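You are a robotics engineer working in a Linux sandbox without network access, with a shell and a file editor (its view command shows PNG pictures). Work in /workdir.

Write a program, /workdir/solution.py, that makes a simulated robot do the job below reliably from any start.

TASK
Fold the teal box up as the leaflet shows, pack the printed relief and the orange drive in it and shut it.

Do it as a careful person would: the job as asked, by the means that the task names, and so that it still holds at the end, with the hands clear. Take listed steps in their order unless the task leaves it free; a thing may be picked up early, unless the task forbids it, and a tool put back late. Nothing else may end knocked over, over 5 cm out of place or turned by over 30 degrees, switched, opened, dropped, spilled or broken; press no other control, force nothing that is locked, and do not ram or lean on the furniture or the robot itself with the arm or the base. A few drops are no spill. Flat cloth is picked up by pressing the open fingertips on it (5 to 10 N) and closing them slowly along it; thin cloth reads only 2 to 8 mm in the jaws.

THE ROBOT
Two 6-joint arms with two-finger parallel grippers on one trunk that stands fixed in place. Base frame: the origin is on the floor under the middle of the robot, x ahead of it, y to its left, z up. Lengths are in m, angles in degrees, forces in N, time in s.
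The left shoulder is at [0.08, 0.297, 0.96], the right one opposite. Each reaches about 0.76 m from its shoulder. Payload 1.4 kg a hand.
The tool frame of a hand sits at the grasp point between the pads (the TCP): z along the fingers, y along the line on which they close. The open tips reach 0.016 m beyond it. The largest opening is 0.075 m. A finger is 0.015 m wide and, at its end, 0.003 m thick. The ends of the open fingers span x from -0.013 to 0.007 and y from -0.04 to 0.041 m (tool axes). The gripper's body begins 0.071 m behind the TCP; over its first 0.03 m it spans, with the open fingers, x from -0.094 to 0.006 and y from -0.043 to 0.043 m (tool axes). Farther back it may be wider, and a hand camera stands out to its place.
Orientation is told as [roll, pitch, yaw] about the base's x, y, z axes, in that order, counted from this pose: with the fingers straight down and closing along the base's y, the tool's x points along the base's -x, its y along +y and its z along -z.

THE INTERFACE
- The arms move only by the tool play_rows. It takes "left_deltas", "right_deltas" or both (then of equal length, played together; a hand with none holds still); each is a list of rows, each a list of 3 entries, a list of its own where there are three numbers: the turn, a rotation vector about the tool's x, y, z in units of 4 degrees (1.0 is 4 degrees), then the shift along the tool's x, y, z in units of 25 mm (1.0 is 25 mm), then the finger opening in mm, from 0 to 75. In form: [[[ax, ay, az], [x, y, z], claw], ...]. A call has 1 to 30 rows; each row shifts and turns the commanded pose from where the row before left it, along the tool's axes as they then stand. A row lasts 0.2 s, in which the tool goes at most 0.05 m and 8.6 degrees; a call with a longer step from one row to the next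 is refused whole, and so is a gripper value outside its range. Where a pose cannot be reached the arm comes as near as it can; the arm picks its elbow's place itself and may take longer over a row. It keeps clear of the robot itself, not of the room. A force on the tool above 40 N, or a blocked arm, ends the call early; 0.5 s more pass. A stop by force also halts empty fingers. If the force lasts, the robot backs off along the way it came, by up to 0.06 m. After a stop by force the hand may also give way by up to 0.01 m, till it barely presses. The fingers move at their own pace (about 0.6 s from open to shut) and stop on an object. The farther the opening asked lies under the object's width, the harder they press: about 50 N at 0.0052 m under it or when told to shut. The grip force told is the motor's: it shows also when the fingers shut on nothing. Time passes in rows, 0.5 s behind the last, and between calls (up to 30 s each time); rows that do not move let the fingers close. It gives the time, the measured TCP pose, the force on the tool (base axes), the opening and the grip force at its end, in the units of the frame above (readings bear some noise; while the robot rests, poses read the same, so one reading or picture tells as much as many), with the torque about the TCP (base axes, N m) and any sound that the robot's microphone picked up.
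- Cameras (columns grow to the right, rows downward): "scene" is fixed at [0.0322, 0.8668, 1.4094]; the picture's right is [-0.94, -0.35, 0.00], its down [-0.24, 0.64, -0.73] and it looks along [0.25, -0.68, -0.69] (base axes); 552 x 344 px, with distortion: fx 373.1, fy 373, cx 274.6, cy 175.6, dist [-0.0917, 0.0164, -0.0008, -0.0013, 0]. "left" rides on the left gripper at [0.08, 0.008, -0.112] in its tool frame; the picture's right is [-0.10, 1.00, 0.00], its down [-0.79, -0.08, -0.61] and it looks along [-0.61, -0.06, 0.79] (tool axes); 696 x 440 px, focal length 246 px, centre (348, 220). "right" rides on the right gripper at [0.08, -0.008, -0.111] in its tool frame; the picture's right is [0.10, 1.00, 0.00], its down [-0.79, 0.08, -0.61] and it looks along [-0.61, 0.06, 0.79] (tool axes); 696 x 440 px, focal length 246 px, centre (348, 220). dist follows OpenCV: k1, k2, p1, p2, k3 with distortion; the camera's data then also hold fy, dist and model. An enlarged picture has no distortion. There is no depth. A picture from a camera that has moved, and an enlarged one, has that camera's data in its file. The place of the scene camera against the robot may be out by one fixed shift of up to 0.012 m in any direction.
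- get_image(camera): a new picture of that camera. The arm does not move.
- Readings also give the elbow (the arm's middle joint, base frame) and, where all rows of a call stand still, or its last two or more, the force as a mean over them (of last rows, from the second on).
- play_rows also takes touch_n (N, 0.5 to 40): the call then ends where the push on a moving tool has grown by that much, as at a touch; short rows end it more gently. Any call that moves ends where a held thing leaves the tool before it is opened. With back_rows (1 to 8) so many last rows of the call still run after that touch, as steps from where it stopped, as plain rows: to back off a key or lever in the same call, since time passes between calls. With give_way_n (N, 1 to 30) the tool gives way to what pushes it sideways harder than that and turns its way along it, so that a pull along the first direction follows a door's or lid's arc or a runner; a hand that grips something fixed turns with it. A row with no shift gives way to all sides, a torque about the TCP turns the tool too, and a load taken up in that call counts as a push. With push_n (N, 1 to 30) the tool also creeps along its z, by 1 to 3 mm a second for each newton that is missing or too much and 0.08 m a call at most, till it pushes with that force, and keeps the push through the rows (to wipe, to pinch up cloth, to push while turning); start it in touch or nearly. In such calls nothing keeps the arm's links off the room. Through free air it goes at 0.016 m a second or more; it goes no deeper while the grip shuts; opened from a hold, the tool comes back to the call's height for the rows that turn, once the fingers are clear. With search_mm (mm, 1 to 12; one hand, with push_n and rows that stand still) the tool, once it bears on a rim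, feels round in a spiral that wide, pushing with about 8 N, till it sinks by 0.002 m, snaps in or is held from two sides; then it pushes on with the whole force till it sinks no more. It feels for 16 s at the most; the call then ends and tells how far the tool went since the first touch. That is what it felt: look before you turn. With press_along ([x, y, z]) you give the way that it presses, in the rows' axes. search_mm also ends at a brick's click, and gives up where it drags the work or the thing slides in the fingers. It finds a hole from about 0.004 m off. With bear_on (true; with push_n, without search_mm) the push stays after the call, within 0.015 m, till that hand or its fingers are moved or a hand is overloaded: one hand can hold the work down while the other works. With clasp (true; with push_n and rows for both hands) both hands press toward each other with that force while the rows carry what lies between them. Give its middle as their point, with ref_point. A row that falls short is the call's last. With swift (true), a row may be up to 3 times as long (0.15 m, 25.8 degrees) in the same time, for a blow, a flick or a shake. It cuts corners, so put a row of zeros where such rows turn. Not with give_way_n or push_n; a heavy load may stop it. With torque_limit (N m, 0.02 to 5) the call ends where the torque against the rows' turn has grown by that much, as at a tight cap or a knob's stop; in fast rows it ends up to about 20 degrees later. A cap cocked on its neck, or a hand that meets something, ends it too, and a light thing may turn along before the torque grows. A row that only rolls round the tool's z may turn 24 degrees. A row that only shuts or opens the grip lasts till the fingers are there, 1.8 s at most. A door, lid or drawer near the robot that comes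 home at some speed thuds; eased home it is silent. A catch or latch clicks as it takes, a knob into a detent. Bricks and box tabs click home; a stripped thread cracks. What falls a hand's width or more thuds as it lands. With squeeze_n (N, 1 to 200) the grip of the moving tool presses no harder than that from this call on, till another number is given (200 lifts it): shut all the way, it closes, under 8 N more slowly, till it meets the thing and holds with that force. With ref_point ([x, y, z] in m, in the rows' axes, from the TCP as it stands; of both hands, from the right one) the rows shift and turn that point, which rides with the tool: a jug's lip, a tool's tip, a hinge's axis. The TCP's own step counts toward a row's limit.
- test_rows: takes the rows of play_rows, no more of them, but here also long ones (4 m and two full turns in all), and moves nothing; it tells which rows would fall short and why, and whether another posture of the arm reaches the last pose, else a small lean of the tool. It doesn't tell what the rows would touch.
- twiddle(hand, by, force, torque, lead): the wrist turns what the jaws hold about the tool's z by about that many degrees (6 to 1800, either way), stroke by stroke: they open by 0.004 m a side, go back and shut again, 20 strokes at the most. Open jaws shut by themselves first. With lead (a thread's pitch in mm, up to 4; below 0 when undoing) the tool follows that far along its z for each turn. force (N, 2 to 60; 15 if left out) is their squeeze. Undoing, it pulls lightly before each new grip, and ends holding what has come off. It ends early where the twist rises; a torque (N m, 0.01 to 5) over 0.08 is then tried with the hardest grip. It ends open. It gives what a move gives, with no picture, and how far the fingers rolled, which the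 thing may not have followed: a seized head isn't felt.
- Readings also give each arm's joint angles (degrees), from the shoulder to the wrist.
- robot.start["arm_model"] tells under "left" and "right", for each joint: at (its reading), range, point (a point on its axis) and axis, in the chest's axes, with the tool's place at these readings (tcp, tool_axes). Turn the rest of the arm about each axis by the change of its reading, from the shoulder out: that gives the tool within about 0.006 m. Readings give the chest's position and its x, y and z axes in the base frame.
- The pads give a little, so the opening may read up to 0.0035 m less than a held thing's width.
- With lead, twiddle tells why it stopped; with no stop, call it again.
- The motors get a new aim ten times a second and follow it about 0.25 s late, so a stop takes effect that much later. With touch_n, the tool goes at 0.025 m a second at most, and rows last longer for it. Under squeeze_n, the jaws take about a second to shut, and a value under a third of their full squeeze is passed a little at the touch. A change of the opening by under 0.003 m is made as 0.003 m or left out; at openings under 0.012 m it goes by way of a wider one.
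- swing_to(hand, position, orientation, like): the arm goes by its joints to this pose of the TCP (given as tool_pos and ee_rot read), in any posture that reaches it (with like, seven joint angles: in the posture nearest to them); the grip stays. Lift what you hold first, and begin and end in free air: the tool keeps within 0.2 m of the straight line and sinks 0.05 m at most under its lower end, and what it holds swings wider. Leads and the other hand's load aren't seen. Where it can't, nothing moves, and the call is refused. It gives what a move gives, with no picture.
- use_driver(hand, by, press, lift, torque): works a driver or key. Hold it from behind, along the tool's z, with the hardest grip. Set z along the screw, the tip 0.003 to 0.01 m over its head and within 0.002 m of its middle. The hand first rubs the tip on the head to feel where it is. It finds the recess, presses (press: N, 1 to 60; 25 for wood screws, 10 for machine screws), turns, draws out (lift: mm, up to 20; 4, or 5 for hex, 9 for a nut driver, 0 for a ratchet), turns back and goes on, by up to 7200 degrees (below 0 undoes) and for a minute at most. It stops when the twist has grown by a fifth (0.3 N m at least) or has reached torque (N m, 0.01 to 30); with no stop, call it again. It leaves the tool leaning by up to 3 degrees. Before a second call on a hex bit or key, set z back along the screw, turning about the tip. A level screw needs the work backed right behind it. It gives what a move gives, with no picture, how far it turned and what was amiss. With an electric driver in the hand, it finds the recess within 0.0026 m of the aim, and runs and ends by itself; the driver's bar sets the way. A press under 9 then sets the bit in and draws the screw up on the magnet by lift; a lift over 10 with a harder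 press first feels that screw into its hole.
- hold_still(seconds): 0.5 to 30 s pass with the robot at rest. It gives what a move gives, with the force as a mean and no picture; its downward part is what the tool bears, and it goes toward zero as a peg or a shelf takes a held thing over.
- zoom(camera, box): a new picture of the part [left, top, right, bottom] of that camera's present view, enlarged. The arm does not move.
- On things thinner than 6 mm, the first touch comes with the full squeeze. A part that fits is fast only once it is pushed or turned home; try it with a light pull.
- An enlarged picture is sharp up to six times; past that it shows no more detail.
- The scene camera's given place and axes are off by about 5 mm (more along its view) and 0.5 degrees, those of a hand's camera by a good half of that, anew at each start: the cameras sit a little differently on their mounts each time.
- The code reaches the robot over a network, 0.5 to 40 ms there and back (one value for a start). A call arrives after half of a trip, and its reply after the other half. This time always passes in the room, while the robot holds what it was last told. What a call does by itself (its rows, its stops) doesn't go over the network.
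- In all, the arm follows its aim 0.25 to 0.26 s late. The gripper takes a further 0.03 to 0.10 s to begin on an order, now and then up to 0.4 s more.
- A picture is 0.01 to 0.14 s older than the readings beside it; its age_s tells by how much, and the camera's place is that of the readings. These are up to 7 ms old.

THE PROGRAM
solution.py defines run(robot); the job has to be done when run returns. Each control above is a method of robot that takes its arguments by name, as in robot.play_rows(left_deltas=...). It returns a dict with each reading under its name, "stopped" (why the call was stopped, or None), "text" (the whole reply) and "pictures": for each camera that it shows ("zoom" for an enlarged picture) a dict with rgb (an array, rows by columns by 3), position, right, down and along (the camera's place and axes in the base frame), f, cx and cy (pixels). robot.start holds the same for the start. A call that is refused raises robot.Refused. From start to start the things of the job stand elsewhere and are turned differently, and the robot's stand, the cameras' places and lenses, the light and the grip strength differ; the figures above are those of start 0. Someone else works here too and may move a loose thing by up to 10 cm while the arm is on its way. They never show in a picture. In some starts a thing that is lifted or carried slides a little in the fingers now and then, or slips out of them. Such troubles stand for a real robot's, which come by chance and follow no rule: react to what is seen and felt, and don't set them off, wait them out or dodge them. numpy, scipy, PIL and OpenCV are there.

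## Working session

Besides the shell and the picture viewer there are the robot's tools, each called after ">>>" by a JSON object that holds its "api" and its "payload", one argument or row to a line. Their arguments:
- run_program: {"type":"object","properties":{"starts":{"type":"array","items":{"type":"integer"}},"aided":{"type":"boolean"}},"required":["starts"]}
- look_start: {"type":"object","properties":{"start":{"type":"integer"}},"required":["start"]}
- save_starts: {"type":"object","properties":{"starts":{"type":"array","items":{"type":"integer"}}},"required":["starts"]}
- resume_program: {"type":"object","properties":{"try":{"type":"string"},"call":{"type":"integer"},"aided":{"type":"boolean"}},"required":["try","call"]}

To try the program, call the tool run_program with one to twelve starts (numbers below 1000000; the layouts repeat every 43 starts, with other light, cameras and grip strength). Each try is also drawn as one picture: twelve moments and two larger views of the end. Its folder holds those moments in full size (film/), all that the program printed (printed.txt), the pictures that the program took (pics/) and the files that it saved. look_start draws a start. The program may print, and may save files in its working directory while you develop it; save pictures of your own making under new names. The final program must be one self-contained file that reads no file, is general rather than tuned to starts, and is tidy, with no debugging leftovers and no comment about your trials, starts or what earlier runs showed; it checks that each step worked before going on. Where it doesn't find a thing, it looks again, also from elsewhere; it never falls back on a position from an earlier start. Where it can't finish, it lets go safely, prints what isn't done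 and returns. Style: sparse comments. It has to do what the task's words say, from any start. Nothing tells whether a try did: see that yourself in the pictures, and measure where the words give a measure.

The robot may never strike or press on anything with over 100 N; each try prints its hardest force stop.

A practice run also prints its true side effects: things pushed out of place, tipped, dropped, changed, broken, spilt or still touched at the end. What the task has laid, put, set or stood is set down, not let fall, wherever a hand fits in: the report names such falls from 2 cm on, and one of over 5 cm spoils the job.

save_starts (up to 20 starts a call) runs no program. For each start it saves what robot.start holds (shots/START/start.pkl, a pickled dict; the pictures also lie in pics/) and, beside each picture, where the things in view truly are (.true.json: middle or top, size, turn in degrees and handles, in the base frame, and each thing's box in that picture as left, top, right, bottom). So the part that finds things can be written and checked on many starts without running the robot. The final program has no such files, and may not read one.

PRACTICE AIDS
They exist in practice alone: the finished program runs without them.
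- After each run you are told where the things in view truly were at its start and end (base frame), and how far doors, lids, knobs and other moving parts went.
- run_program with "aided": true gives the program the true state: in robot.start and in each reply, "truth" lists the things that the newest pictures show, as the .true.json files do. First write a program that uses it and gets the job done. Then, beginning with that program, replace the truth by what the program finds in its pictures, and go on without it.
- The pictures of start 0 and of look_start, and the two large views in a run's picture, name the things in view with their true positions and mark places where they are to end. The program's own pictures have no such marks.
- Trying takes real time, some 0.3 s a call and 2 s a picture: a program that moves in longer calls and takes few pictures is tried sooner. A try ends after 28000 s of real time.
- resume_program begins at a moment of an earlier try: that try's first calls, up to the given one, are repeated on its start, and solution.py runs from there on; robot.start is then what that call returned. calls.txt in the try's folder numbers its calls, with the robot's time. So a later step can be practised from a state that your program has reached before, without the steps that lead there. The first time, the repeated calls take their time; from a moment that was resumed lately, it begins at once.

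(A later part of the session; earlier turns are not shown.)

```bash
cd /workdir && cp -r src st/src_111 && wc -l src/*.py && ls runs | tail -15
```

```text
  103 src/a_geom.py
  278 src/b_vision.py
  110 src/b_world.py
  269 src/c_arm.py
  140 src/d_eyes.py
  223 src/e_things.py
  112 src/f_stage.py
  213 src/g_fold.py
  145 src/h_front.py
  144 src/i_lid.py
  142 src/j_job.py
 1879 total
108_start9
109_start8
110_start7
111_start12
111_start16
111_start19
111_start21
111_start22
111_start25
111_start26
111_start27
111_start28
111_start29
111_start30
111_start31
```

```bash
cd /workdir && cat st/limit.py && cat dev.py
```

```text
import sys; sys.path.insert(0,'/workdir')
from dev import *
class Quit(Exception): pass
old=Dev.recover;count=[];call=Dev.call
def quit(s):
    count.append(1)
    if len(count)>4: raise Quit()
    old(s)
def timed(s,*a,**k):
    if s.clock>1900: raise Quit()
    return call(s,*a,**k)
def run(robot):
    Dev.recover=quit;Dev.call=timed
    try: Dev(robot).work()
    except Quit: both('QUIT')
import sys,glob,pickle,json,time
sys.path.insert(0,'/workdir/src')
import importlib,os
top=importlib.import_module(sorted(os.path.basename(f)[:-3] for f in glob.glob('/workdir/src/?_*.py'))[-1])
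globals().update({k:v for k,v in vars(top).items() if not k.startswith('__')})
np.set_printoptions(linewidth=200,suppress=True,precision=1)
import builtins
_print=builtins.print
def print(*a,**k):
    if '/runs/' in os.getcwd():
        with open('log.txt','a') as f: _print(*a,**k,file=f)
    else: _print(*a,**k)
def both(*a,**k):
    if '/runs/' in os.getcwd(): print(*a,**k)
    _print(*[str(x)[:90] for x in a],**k)
top.print=both
NM={'front wall':'front','wall top':'top','inner wall':'inner','back wall':'back','lid':'lid','lid flap':'flap','left side':'side-','right side':'side+','left front ear':'front ear-','right front ear':'front ear+','left back ear':'back ear-','right back ear':'back ear+','left lid wing':'wing-','right lid wing':'wing+'}
SH={k:(''.join(w[0] for w in k.rstrip('+-').split())+k[-1] if k[-1] in'+-' else k[:3]) for k in NM.values()}
Base=Job
class Dev(Base):
    n=0
    def __init__(s,robot):
        s.truth={};s.tr={};s.absorb(robot.start);s.mock=type(robot).__name__=='Mock';s.clock=0;super().__init__(robot)
    def absorb(s,r):
        for t in r.get('truth',[]):
            k=t['name'].replace('teal box ','');s.truth[k]=t
            if k in NM: s.tr[NM[k]]=t['now']
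    def call(s,name,**k):
        r=super().call(name,**k);s.absorb(r);s.n+=1;s.clock=r.get('clock',s.clock)
        if r.get('stopped') or 'out of reach' in r.get('text',''): print(s.n,'STOP',(r.get('stopped') or r['text'][r['text'].find('out of reach')-11:])[:200])
        if r.get('heard'): print(s.n,'SOUND',r['heard'])
        s.save()
        return r
    def trueB(s): t=s.truth['teal box'];return np.array([t['centre'][0]*1000,t['centre'][1]*1000,t['yaw']])
    def ang(s,*names): return ' '.join('%s=%.0f'%(SH[k],s.tr[k]) for k in (names or s.tr) if k in s.tr and abs(s.tr[k])>.5)
    def look(s,arm,*scans,**k):
        if s.mock: s.n+=1;return s.robot.look(s,arm,scans)
        f=super().look(arm,*scans,**k)
        names=[x for sc in scans for x in([sc[0]] if isinstance(sc,tuple) else sc[0])]
        names+=[k for k in s.tr if k not in names and abs(s.tr[k]-s.angle(k))>5]
        print(s.n,'look',arm.hand[0],f['count'],'%.2f'%f['share'],flat(s.box),flat(s.box)-s.trueB() if s.truth else '',' '.join('%s=%.0f/%.0f'%(SH[k],s.angle(k),s.tr.get(k,-1)) for k in names))
        s.save()
        return f
    def st(s,c,tag,*names):
        a=c.arm;w=c.where()
        print(s.n,tag,'in',w[0],'out',w[1],'F',a.force,'gap %.1f %.0f'%(a.opening,a.grip),s.ang(*names))
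    def note(s,c,tag,*names):
        if isinstance(tag,Thing):
            f=names[0];t=s.truth.get('printed relief' if tag.name=='relief' else 'orange drive')
            d=flat(f[2])-[t['centre'][0]*1000,t['centre'][1]*1000,t['yaw']] if f and t else np.zeros(3);d[2]=wrap(d[2],180)
            print(s.n,'spy',tag.name,f and '%.2f %.2f %s %s'%(f[0],f[1],flat(f[2]),d))
        elif c: s.st(c,tag,*s.changed())
        else: print(s.n,tag,s.ang(*s.changed()))
    def changed(s):
        last=s.__dict__.setdefault('last',{});ch=[k for k in s.tr if abs(s.tr[k]-last.get(k,0))>1.5];last.update({k:s.tr[k] for k in ch});return ch or ['none']
    def save(s):
        keep=s.__dict__.pop("changed",None)
        try: s.save0()
        finally:
            if keep: s.changed=keep
    def save0(s):
        if not s.mock: pickle.dump({k:(v if k!='views' else []) for k,v in s.__dict__.items() if k not in('robot','ground')},open('state%d.pkl'%s.n,'wb'))
        if not s.mock and getattr(s,'ground',None) and not os.path.exists('ground.pkl'): pickle.dump(s.ground,open('ground.pkl','wb'))
    def sight(s,arm,yaws,pic=None):
        if s.mock and pic is None: return dict(T=inv(s.box)@arm.eye(),H=np.eye(6)*1000,count=200,share=1)
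        f=super().sight(arm,yaws,pic);print(s.n,'sight',f and (f['count'],round(f['share'],2)));return f
    def shot(s,w=60,p=None):
        c=s.robot.start['pictures'].get('scene') if not hasattr(s,'cam0') else s.cam0
        pic=Picture(dict(c,rgb=np.zeros((8,8,3),'u1')));x,y=pic.project(pic.T,s.box[:3,3] if p is None else p)
        x=np.clip(x,w,552-w);y=np.clip(y,w*.62,344-w*.62)
        return s.call('zoom',camera='scene',box=[int(x-w),int(y-w*.62),int(x+w),int(y+w*.62)])
def traced(name):
    def f(s,*a,**k):
        print(s.n,'>>',name,*[x.name if isinstance(x,Thing) else x if isinstance(x,str) else flat(x) for x in a if isinstance(x,(Thing,str)) or getattr(x,'shape',0)==(4,4)],'t=%.0f'%s.clock);s.save()
        r=getattr(Base,name)(s,*a,**k)
        if name=='survey': print('ground',s.ground.edge,s.ground.end,[next((x for x in range(400,900,5) if s.ground.room(np.array([[x,y,TABLE]]))<=0),0) for y in (-100,20,170,360)])
        return r
    setattr(Dev,name,f)
for k in 'survey fold_sides tuck_ears build_front crease_lid pack shut recover drag pull take put raise_flap raise_front roll_over seat steady raise_lid swing_lid tuck'.split(): traced(k)
def rundir(run): return glob.glob('/workdir/runs/%03d_start%d'%run if isinstance(run,tuple) else '/workdir/runs/%03d_*'%run)[0]
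def back(robot,run,n):
    s=Dev.__new__(Dev);s.__dict__=pickle.load(open(rundir(run)+'/state%d.pkl'%n,'rb'));s.robot=robot;s.mock=type(robot).__name__=='Mock'
    g=rundir(run)+'/ground.pkl';s.ground=pickle.load(open(g,'rb')) if os.path.exists(g) else None
    s.cam0=pickle.load(open('/workdir/shots/%d/start.pkl'%(int(rundir(run).split('start')[1])%43),'rb'))['pictures']['scene'];s.cam0['rgb']=None
    if s.mock and hasattr(robot,'sync'): robot.sync(s)
    return s
def getpic(f):
    p=json.load(open(f+'.json'));p['rgb']=cv2.imread(f+'.png')[:,:,::-1].copy();return p
def balls(a):
    T=a.goal;g=a.gap/2;B=[]
    for sy in (1,-1):
        for h,r,xs in ((4,5,(0,)),(14,7,(-1,-11)),(28,8,(-2,-14,-26)),(44,11,(-5,-22,-40)),(62,14,(-8,-32,-56,-78))): B+=[(x,sy*(g+r*.6),-h,r) for x in xs]
    B+=[(x,y,-100,20) for x in (-12,-44,-76) for y in (-30,0,30)]+[(-44,0,z,36) for z in (-135,-170,-205)]+[(80,0,-128,22),(45,0,-140,12),(10,0,-150,12)]
    B=np.array(B,float);F,P,A=a.chain(a.meant)
    arm=[np.r_[P[3],50],np.r_[P[4],45]]+[np.r_[P[3]+(P[2]-P[3])*t,42] for t in (.25,.5,.75,1)]
    return np.vstack([np.c_[apply(T,B[:,:3]),B[:,3]],arm])
def apart(s):
    A,C=balls(s.left),balls(s.right);return (norm(A[:,None,:3]-C[:,:3],axis=2)-A[:,None,3]-C[:,3]).min()
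def find(robot,cands):
    if type(robot).__name__=='Mock': return back(robot,*next((c for c in cands if c[0][1]==int(sys.argv[1])),cands[0]))
    p=np.array(robot.start['left_tool_pos'])*1000;q=np.array(robot.start['right_tool_pos'])*1000
    def d(c):
        b=back(robot,*c);return norm(b.left.chain(b.left.q)[0][:3,3]-p)+norm(b.right.chain(b.right.q)[0][:3,3]-q)
    return back(robot,*min(cands,key=d))
```

```bash
cd /workdir && cat src/g_fold.py src/f_stage.py src/j_job.py
```

```text
from f_stage import *


class Folder(Stager):
    """The hand moves that bend the card."""

    def pin(self, arm, u, v, press, lean=35, roll=0, brace=0, height=3):
        """Holds the card down with the shut fingertips."""
        options = [self.facing(arm, apply(self.box, [u, v, height]), lean + k, 0, -roll * arm.side) for k in (0, -5, 5, -10, 10, -15, 15, -20)]
        T = next((T for T in options if arm.margin(aim(T, 0, -press * Z), raised(T, 90)) > 4), options[0])
        self.travel(arm, raised(T, 90), 0)
        self.go(arm, raised(T, 10))
        self.settle(arm, 3)
        self.go(arm, raised(T, -3), aim(T, 0, -press * Z), aim(T, 0, -press * Z - brace * self.box[:3, 1]), pace=4)

    def land(self, c, d, roll, height, gap=75):
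        self.go(c.arm, c.tips(-d, height, roll, gap))
        self.settle(c.arm)
        self.go(c.arm, c.tips(-d, 7, roll, gap), pace=9)

    def let_go(self, c, d, roll):
        gap = c.arm.opening
        way = ((roll, 10, 20, 12), (roll, 20, 35, 10), (roll - 4, 65, 70, 8), (roll / 2, 75, 75, 6))
        self.go(c.arm, *[c.tips(-d, 3, r, min(gap + wide, 75), (0, -force), shut=min(gap + wider, 75)) for r, wide, wider, force in way],
                c.tips(-d, 4, 7, 75, (0, -2)), c.tips(-d, 12, 0, 75))

    def catch(self, c, length, attempt, jointed, d=17, press=23):
        """Lifts a flat flap by friction on its edge, with the outer tip just down on the table."""
        arm, origin, gap = c.arm, c.origin, length + d
        squeeze, drop = ((16, 2.2), (14, 2.7), (17, 1.8), (13, 3.1))[attempt % 4]
        if self.ground.support(apply(self.box, [origin + length * c.way])) < -15:
            drop += 2
        tilt = -atan2(drop, gap + 6)
        self.land(c, d, tilt, 14, gap + 6)
        self.go(arm, *[c.tips(-d, 3, tilt, gap + 6, (0, -force)) for force in (0, 5, press)], pace=2)
        inner, outer = c.where()
        c.origin = origin + (inner + [d, -3]) @ [c.way, Z]
        tilt = -atan2(2 * drop - (inner - outer)[1], gap + 3)
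        self.go(arm, c.tips(-d, 3, tilt, gap + 6, (-5, -press)), *[c.tips(-d, 3, tilt, gap, (-5, -press), shut=length)] * 4, squeeze_n=squeeze)
        self.note(c, 'sq')
        c.origin = origin + (c.where()[0] + [d, -3]) @ [c.way, Z]
        self.go(arm, *[c.tips(-d, 3, roll, arm.opening, (-5, -press), shut=length) for roll in range(0, 13 if jointed else 25, 3)])
        if jointed:
            # Squeezed hard, a flap with a second crease in it would buckle there.
            self.note(c, 'half')
            self.go(arm, *[c.tips(-d, 3, roll, arm.opening, (-1, -press), shut=length) for roll in (12, 12, 15, 18, 21, 24, 27)], squeeze_n=8)
        self.note(c, 'roll')
        self.let_go(c, d, 24)
        c.origin = origin

    def pinch(self, c, d, length, angle, end, seconds, top=28, press=22):
        """Bends a flap further: one tip bears on the box, d from the crease, the other pad gets under the edge, the hand rolls."""
        arm, origin = c.arm, c.origin
        gap = d + length * cos(angle) + 1.5 * sin(angle)

        def bear(roll, gap, shut=None, force=press):
            return c.tips(-d, 3, roll, gap, (0, -force), shut=shut)

        self.land(c, d, -1, length * sin(angle) + 12)
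        self.go(arm, bear(-1, 75, force=0), bear(-1, 75, force=5), bear(-1, 75), *[bear(-1, gap, gap - 8)] * (4 if gap > 62 else 7), pace=2, squeeze_n=5)
        self.note(c, 'sq')
        c.origin = origin + (c.where()[0] + [d, -3]) @ [c.way, Z]
        lever = d + np.clip(arm.opening - gap, -6, 6)
        height = length * sin(angle) - 1.5 - 1.5 * cos(angle) + arm.opening * sin(1)
        way = []
        for roll in (*np.linspace(2, top, 9), top):
            rise = min(lever * sin(roll) + height + 1.5 * cos(roll), 0.9 * length)
            gap = lever * cos(roll) + np.sqrt(length ** 2 - rise ** 2) + 1.5 * sin(angle) - 1 - 2.5 * roll / top
            way.append(bear(roll, min(gap, arm.opening), gap))
        self.go(arm, *way, squeeze_n=14)
        self.note(c, 'roll')
        if rise > 0.82 * length and end > top + 90:
            last = (lever * sin(end) + 1.5) / sin(end - top) - 2
            self.go(arm, *[bear(top, g) for g in np.linspace(gap, min(last, gap), 7)], squeeze_n=20)
            self.note(c, 'over')
        self.hold(seconds if rise > 0.82 * length else 2)
        self.let_go(c, d, top)
        c.origin = origin

    def overfold(self, c, length, angle, end, seconds, crush=0, press=18):
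        """Closes the jaws over a standing flap, to lay it in past the upright."""
        edge = length * cos(angle) + 1.5
        d = min(68 - edge, c.room)

        def bear(roll, gap, force=press):
            return c.tips(-d, 3, roll, gap, (0, -force))

        def sweep():
            for a in np.linspace(93, end, int((end - 93) / 7) + 2):
                s, z = 0.72 * length * ray(a) + 1.5 * ray(a - 90) + [d, -1.5]
                roll = min(a - 88, 28, atan2(z, s))
                yield roll, (d * sin(a) + 1.5 + 1.5 * cos(a)) / sin(a - roll)

        self.land(c, d, 0, length + 10)
        self.go(c.arm, bear(0, 75, 0), bear(0, 75), pace=2, squeeze_n=30)
        self.go(c.arm, *[bear(0, gap) for gap in np.arange(d + edge, d + 3, -5)], *[bear(*k) for k in sweep()])
        self.note(c, 'overfold')
        slip = np.clip(c.where()[0, 0] + d, 0, 9) * (end < 150)
        d -= slip
        path = list(sweep())
        if slip > 3:
            self.go(c.arm, *[bear(*path[-1])] * 3)
            self.note(c, 'more')
        if crush and angle > 68 and d > 46:
            self.crush(c, crush, seconds)
        else:
            self.hold(seconds)
        self.go(c.arm, *[bear(roll, gap + 6, 10) for roll, gap in path[:2:-2]], bear(8, 70, 8), c.tips(-d, 8, 0, 75))

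    def crush(self, c, press, seconds):
        """Leans on the laid-in flap with the outer tip alone."""
        gap, reach = c.arm.opening, c.where()[1] - [0, 1.5]
        way = [c.tips(*([0, 1.5] + norm(reach) * ray(atan2(*reach[::-1]) + k)), roll, gap - k / 3, (-0.21 * press, -press), outer=True)
               for k, roll in ((4, 26), (9, 22), (15, 16), (20, 10))]
        self.go(c.arm, *way)
        self.note(c, 'crush')
        self.hold(seconds)
        self.note(c, 'held')
        self.go(c.arm, *way[2::-1])

    def crease(self, name):
        """The crease of a flap that one hand can raise, and the flap's length."""
        if name == 'top':
            return Crease(self, self.left, [-12, -129.5], [0, -1], -1, room=36), 47.1
        s = -1 if name[-1] == '-' else 1
        at, way, flip, length = {'side': ([81.5 * s, 30], [s, 0], s, 41.8), 'wing': ([77.1 * s, 221], [s, 0], -s, 33.5),
                                 'flap': ([0, 292.5], [0, 1], 1, 32)}[name[:4]]
        return Crease(self, self.left, at, way, flip), length

    def flap_need(self, name):
        c, length = self.crease(name)
        way = [c.tips(length - 69, 3, -3, 75, (0, -22)), c.tips(-44, 3, 28, 50, (0, -22))]
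        beyond = c.origin + (length + 14) * c.way + np.outer([-15, 15], np.cross(Z, c.way))
        return self.need(c.arm, way, beyond, c.origin - 17 * c.way)

    def raise_flap(self, name, wanted, enough, end, seconds, crush=0):
        """Bends a flap again and again until it stays up."""
        (c, length), folds, place = self.crease(name), 0, self.box[:2, 3]

        def view(angle):
            # An edge tells little while it moves along the line of sight, or while the flap is seen edge on.
            slanted = name == 'top' or name == 'side+' and angle < 5.5 or name[:4] == 'wing' and angle > 54
            return c.tips(-60, 75, 20, 75) if slanted else c.tips(-35, 75, 0, 75)

        self.lift(c.arm, 70)
        self.travel(c.arm, view(self.angle(name)))
        for attempt in range(27):
            self.look(c.arm, (name, 0, 110))
            angle = self.angle(name)
            if angle >= (enough if folds else wanted) or folds == 4 or attempt == 26:
                break
            if self.ground.support(apply(self.box, [c.origin - 17 * c.way])) < 11:
                raise Trouble('the box is too near the edge')
            if norm(self.box[:2, 3] - place) > 25 and not self.suits(self.flap_need(name)):
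                raise Trouble('the box has slid away')
            if angle < (2.5 if attempt > 3 and attempt % 3 == 1 else 5.5):
                self.catch(c, length, attempt, name == 'top')
            elif angle < (63 if name == 'top' else 54):
                self.pinch(c, min(69 - length * cos(angle), 0.78 * c.room), length, max(angle, 5.5), min(end, 135), seconds)
            else:
                self.overfold(c, length, angle, min(end + 4 * folds * (end > 150), 170), min(seconds * (1 + folds), 25), crush)
                folds += 1
            self.go(c.arm, raised(c.arm.goal, 50), view(angle))
        if angle < enough - 4:
            raise Trouble('the %s does not stay up' % name.strip('+-'))

    def at_ear(self, arm, su, sv, a, lean=0, tilt=0, back=0, r=36):
        """The shut fingers behind an ear. The tip starts low and ahead of the finger; a push higher up would bend the side."""
        side, v, early = self.angle('side+' if su > 0 else 'side-'), sv * Y, max(cos(a), 0)
        up, inward = su * cos(side) * X + sin(side) * Z, cos(side) * Z - su * sin(side) * X
        hinge = np.array([81.5 * su, 83.2 * sv, 1.5]) + (14 - 7 * early) * up
        p = apply(self.box, hinge + r * (cos(a) * v + sin(a) * inward) + (6 + back) * (sin(a) * v - cos(a) * inward))
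        T = self.facing(arm, p, lean, -np.clip(wrap(sv * 90 + flat(self.box)[2] - arm.bearing(p)), -112, 112))
        return pose(p, rot(self.box[:3, 1], -tilt * early) @ T[:3, :3])

    def before_ear(self, arm, su, sv, angle, lean=0):
        slant = su * (inv(self.box) @ self.at_ear(arm, su, sv, 0, lean))[0, 0]
        return self.at_ear(arm, su, sv, angle, lean, 0, 18 + 34 * cos(angle) * max(slant, 0))

    def ear_need(self):
        return self.need(self.right, [self.before_ear(self.right, -1, -1, 0)])

    def push_ear(self, arm, su, sv, angle, end, seconds):
        """Sweeps an ear inward."""
        def margin(lean):
            return min(arm.margin(*[self.at_ear(arm, su, sv, a, lean) for a in (angle, 90, end)]), 5)

        lean = max((0, 8, 16, 24, 32, 40), key=margin)
        tilt = next((k for k in (12, 8, 4) if su < 0 and arm.margin(self.at_ear(arm, su, sv, angle, lean, k)) > 3), 0)
        start = self.before_ear(arm, su, sv, angle, lean)
        self.travel(arm, raised(start, 60), 0)
        self.go(arm, start)
        self.settle(arm, 2.5)
        self.go(arm, *[self.at_ear(arm, su, sv, a, lean, tilt) for a in np.linspace(angle, end, int((end - angle) / 10) + 2)])
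        self.note(None, 'ear %d %d' % (lean, tilt))
        self.hold(seconds)
        way = [self.at_ear(arm, su, sv, a, lean) for a in np.linspace(end, 60, 6)]
        self.go(arm, *way, raised(way[-1], 85))

    def fold_ears(self, sv, wanted, end, seconds):
        arm = self.left if sv > 0 else self.right
        helper, names = self.other(arm), [('back ear' if sv > 0 else 'front ear') + k for k in '+-']
        self.lift(arm, 120)
        self.park(arm)
        self.pin(helper, 0, -105 * sv, 12, 35, 10)
        for su, name in zip((1, -1), names):
            for attempt in range(3):
                if self.angle(name) < wanted:
                    self.push_ear(arm, su, sv, self.angle(name), min(end + 5 * attempt, 170), seconds * (1 + attempt))
                    self.look(arm, (name, 0, 120))
        self.lift(helper, 100)
        if min(map(self.angle, names)) < wanted - 8:
            raise Trouble('an ear does not stay in')
from e_things import *


class Stager(Handler):
    """Slides the box to where a step can be done. A need: a hand, its key poses, where it lands and where it presses."""

    def need(self, arm, way, spots=((0, 0, 0),), pressed=(0, 0, 0)):
        return arm, [moved(inv(self.box), point) for point in way], spots, [pressed]

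    def slacks(self, B, needs):
        x, y, yaw = flat(B)
        yield min(32 - abs(y - 140), 3 * (12 - abs(yaw)))
        yield min(self.ground.room(self.card(B)) - 4, self.ground.support(apply(B, corners((-60,), (-87, 130), (0,)))))
        for _, _, spots, pressed in needs:
            yield min(self.ground.room(apply(B, spots)), self.ground.support(apply(B, pressed)) - 16)
        for arm, way, _, _ in needs:
            for point in way:
                yield arm.margin(moved(B, point))

    def best_place(self, needs):
        best = (-np.inf, None)
        places = corners(range(330, 450, 10), (140, 122, 158), (0, 4, -4, 8, -8))
        for B in (planar(*p) for p in sorted(places, key=lambda p: norm((p - [381, 140, 0]) * [1, 2.5, 9]))):
            least = np.inf
            for slack in self.slacks(B, needs):
                least = min(least, slack)
                if least <= best[0] + 1:
                    break
            else:
                best = (least, B)
            if best[0] >= 12:
                break
        return best

    def suits(self, need):
        return min(self.slacks(self.box, [need])) > 0

    def stage(self, *needs, within=None):
        """Meets the first need, and if it can the later ones too."""
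        if not within and self.suits(needs[0]):
            return
        for count in sorted({len(needs), min(len(needs), 2), 1}, reverse=True):
            slack, goal = self.best_place(needs[:count])
            if slack > 6:
                break
        for _ in range(8):
            if abs(wrap(flat(goal)[2] - flat(self.box)[2])) > 60:
                self.drag(goal)
        for attempt in range(8):
            off = flat(goal) - flat(self.box)
            near = np.abs([off[0], off[1] / 2, 3 * wrap(off[2])]).max() < (within or 20) + 2 * attempt
            if near and min(self.slacks(self.box, needs[:count])) > min(slack - 5, 0) - attempt / 2:
                return
            self.drag(goal)
        raise Trouble('the box does not slide into place')

    def holds(self):
        """Ways to take the box along: a pose of the left hand, and how hard it presses (not at all where it grips a side)."""
        sides = [(s, self.angle('side+' if s > 0 else 'side-')) for s in sorted((1, -1), key=lambda s: s * self.box[0, 0])]
        for (s, angle), lean, flip in itertools.product(sides, (0, 15, 30), (-1, 1)):
            if angle > 70:
                c = Crease(self, self.left, [81.5 * s, 20], [s, 0], flip, lean)
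                yield c.tips(*(26 * ray(angle) - 1.5 * ray(angle - 90)), angle - 90, 3)[0], 0
            elif angle < 3:
                # Where the panels' corners meet, the table resists a twist least.
                yield self.box @ pose([77 * s, 108.5, 3], rpy(0, -lean, 90 + 90 * flip)), 19
        for lean, v in itertools.product((0, 12, 24, 36, 48), (0, 180, 240)):
            yield self.facing(self.left, apply(self.box, [0, v, 3]), lean), 11

    def drag(self, goal):
        """Slides the box toward the goal. Pressing fingertips slip a little in a turn, so they turn farther."""
        arm, hub = self.left, np.array([0, 108.0, 3])
        turn = wrap(flat(goal)[2] - flat(self.box)[2])
        start, end = apply(self.box, hub), apply(goal, hub)
        if abs(turn) > 60:
            turn, end = self.turnabout(start, end, turn)
        steps = np.linspace(0, 1, int(max(norm(end - start) / 12, abs(turn) / 5)) + 2)
        boxes = [planar(*(start + t * (end - start))[:2], flat(self.box)[2] + t * turn) @ pose(-hub[1] * Y) for t in steps]
        self.clear(boxes[::len(boxes) // 10 + 1] + [boxes[-1], goal])
        self.lift(self.right, 120)
        self.park(self.right)
        for T, press in self.holds():
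            path = [B @ inv(self.box) @ T for B in boxes]
            path = [pose(P[:3, 3], rot(Z, 0.3 * t * turn * (press > 0)) @ P[:3, :3]) for t, P in zip(steps, path)]
            if press and self.ground.support(np.array(path)[:, :3, 3]) < 15:
                continue
            if arm.margin(*[aim(P, 0, -press * Z) for P in path[::len(path) // 6 + 1] + path[-1:]], raised(T, 75)) > 6:
                self.lift(arm, 90)
                if press:
                    self.slide(arm, path, 75, press)
                else:
                    self.tow(arm, path)
                self.box = boxes[-1]
                self.overlook(120 if abs(turn) > 10 else 25)
                return
        raise Trouble('the box is out of reach')

    def tow(self, arm, path):
        T, G = path[0], path[-1]
        self.travel(arm, raised(T, 75), 30)
        self.go(arm, raised(T, 26))
        self.settle(arm)
        self.go(arm, T, *[aim(T, 0)] * 4, *path, pace=13, squeeze_n=20)
        self.settle(arm)
        self.go(arm, *[aim(G, 30)] * 3, raised(G, 30), raised(G, 90))

    def turnabout(self, start, end, turn):
        """A box that lies the wrong way round first goes where it has room, then its lid swings past the far side."""
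        hubs = corners(range(460, 290, -10), (end[1], end[1] - 20, end[1] + 20), (TABLE + 3,))
        hub = max(hubs, key=lambda p: min(self.ground.room(p[None]) - 240, 3 * (self.ground.support(p[None]) - 70), 10)
                  - abs(p[0] - max(end[0], self.ground.edge + 130)) / 20)
        return 0 if norm(hub - start) > 40 and abs(turn) > 140 else min(turn % 360 - 40, 55), hub
from i_lid import *


class Job(Closer):

    def prepare(self):
        views = self.find_box()
        self.park(self.right)
        self.calibrate(self.left, views)
        self.park(self.left)
        self.calibrate(self.right, [])
        self.survey()

    def fold_sides(self):
        names = ['side+', 'side-', 'wing+', 'wing-']
        for k, name in enumerate(names[:2]):
            if self.angle(name) < 78:
                self.stage(*map(self.flap_need, names[k:]), self.front_need(), within=None if self.angles else 10)
                self.park(self.right)
                self.raise_flap(name, 84, 82, 138, 8, 20)

    def tuck_ears(self):
        for ears in ((1, 88, 163, 4), (-1, 80, 152, 3)):
            self.stage(self.ear_need(), self.front_need(), self.flap_need('top'))
            self.fold_ears(*ears)

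    def build_front(self):
        self.lift(self.left, 120)
        self.park(self.left)
        self.search(self.things)
        self.clear([self.box])
        self.stage(self.front_need())
        self.fold_front()

    def crease_lid(self):
        self.lift(self.right, 120)
        self.park(self.right)
        for name, *how in (('wing+', 88, 87, 161, 8), ('wing-', 88, 87, 163, 8), ('flap', 48, 48, 105, 2)):
            if self.angle(name) < how[0]:
                self.stage(self.flap_need(name), self.flap_need('wing-'), self.pack_need(), *self.lid_needs())
                self.raise_flap(name, *how)

    def slots(self):
        return [self.box @ pose([u, 4, 3], rot(Z, 90)) for u in (33, -33)]

    def pack_need(self):
        return self.need(self.right, [raised(self.grip(self.slots()[0], 35), h) for h in (0, 65)])

    def packed(self, thing):
        u, v, _ = np.abs(apply(inv(self.box), apply(thing.pose, thing.corners)) - [0, 5, 0]).max(0)
        return thing.boxed() and max(u, v) < 73

    def inspect(self):
        """Looks into the box from above."""
        arm = self.left
        self.lift(arm, 130)
        self.travel(arm, self.facing(arm, apply(self.box, [0, 25, 150]), -8), 75)
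        self.look(arm)
        pic, inside = self.picture(arm), norm(Ground.GRID - self.box[:3, 3], axis=2) < 75
        for thing in self.things:
            found = thing.find(pic, arm.eye(), inside, 3)
            self.note(None, thing, found)
            if found:
                thing.pose = found[2]
            elif thing.boxed():
                thing.pose = None
        self.park(arm)
        self.search([thing for thing in self.things if thing.pose is None])

    def pack(self):
        self.stage(self.pack_need(), *self.lid_needs())
        self.inspect()
        for _ in range(12):
            loose = [thing for thing in self.things if not self.packed(thing)]
            if not loose:
                return
            thing = min(loose, key=lambda thing: (not thing.boxed(), thing.pose[0, 3]))
            if not thing.boxed():
                self.locate(thing)
            free = [Q for Q in self.slots() if thing.distance(Q, self.others(thing)) > 3]
            if thing.boxed():
                free.sort(key=lambda Q: norm((Q - thing.pose)[:3, 3]))
                if not self.carry(thing, free[:1], (30, 25, 35), 12):
                    self.pull(thing, free)
            elif not self.carry(thing, free, (30, 35, 25, 40), 58):
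                self.shift_aside(thing, [self.box])
                continue
            self.lift(self.right, 120)
            self.park(self.right)
            self.inspect()
        raise Trouble('the things are not in the box')

    def recover(self):
        """Sets down what is held, and draws both hands back."""
        for arm in self.arms[::-1]:
            try:
                arm.goal = arm.tip(arm.meant)
                if arm is self.right and self.held and arm.opening > 45:
                    self.bring(*self.held, 62)
                    self.put(self.held[0])
                self.held = None
                away = max(arm.goal @ pose(-55 * Z), raised(arm.goal, 55), key=lambda T: min(arm.margin(T), 2))
                self.go(arm, *[aim(arm.goal, min(arm.opening + 8, 75))] * 2, away, pace=12)
                self.lift(arm, 150)
                self.park(arm)
            except Trouble as trouble:
                print('While drawing back:', trouble)

    def resume(self):
        """Finds the box again after a mishap."""
        if self.ground and 'back' not in self.angles:
            try:
                self.overlook(120)
            except Trouble as trouble:
                print('While looking for the box:', trouble)

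    def work(self):
        steps = [(self.prepare, 'find the box and the things'), (self.fold_sides, 'raise the sides'),
                 (self.tuck_ears, 'fold the ears in'), (self.build_front, 'roll the front wall over'),
                 (self.crease_lid, 'raise the wings and the flap'), (self.pack, 'pack the relief and the drive'),
                 (self.shut, 'shut the lid')]
        for k, (step, _) in enumerate(steps):
            for self.setbacks in range(8):
                try:
                    if self.setbacks:
                        self.resume()
                    step()
                    break
                except Trouble as trouble:
                    print('Trouble:', trouble)
                    self.recover()
            else:
                print('Not done:', '; '.join(words for _, words in steps[k:]))
                return
        for arm in self.arms:
            self.lift(arm, 130)
            self.park(arm)
        print('The box is folded, packed and shut.')


def run(robot):
    Job(robot).work()
```

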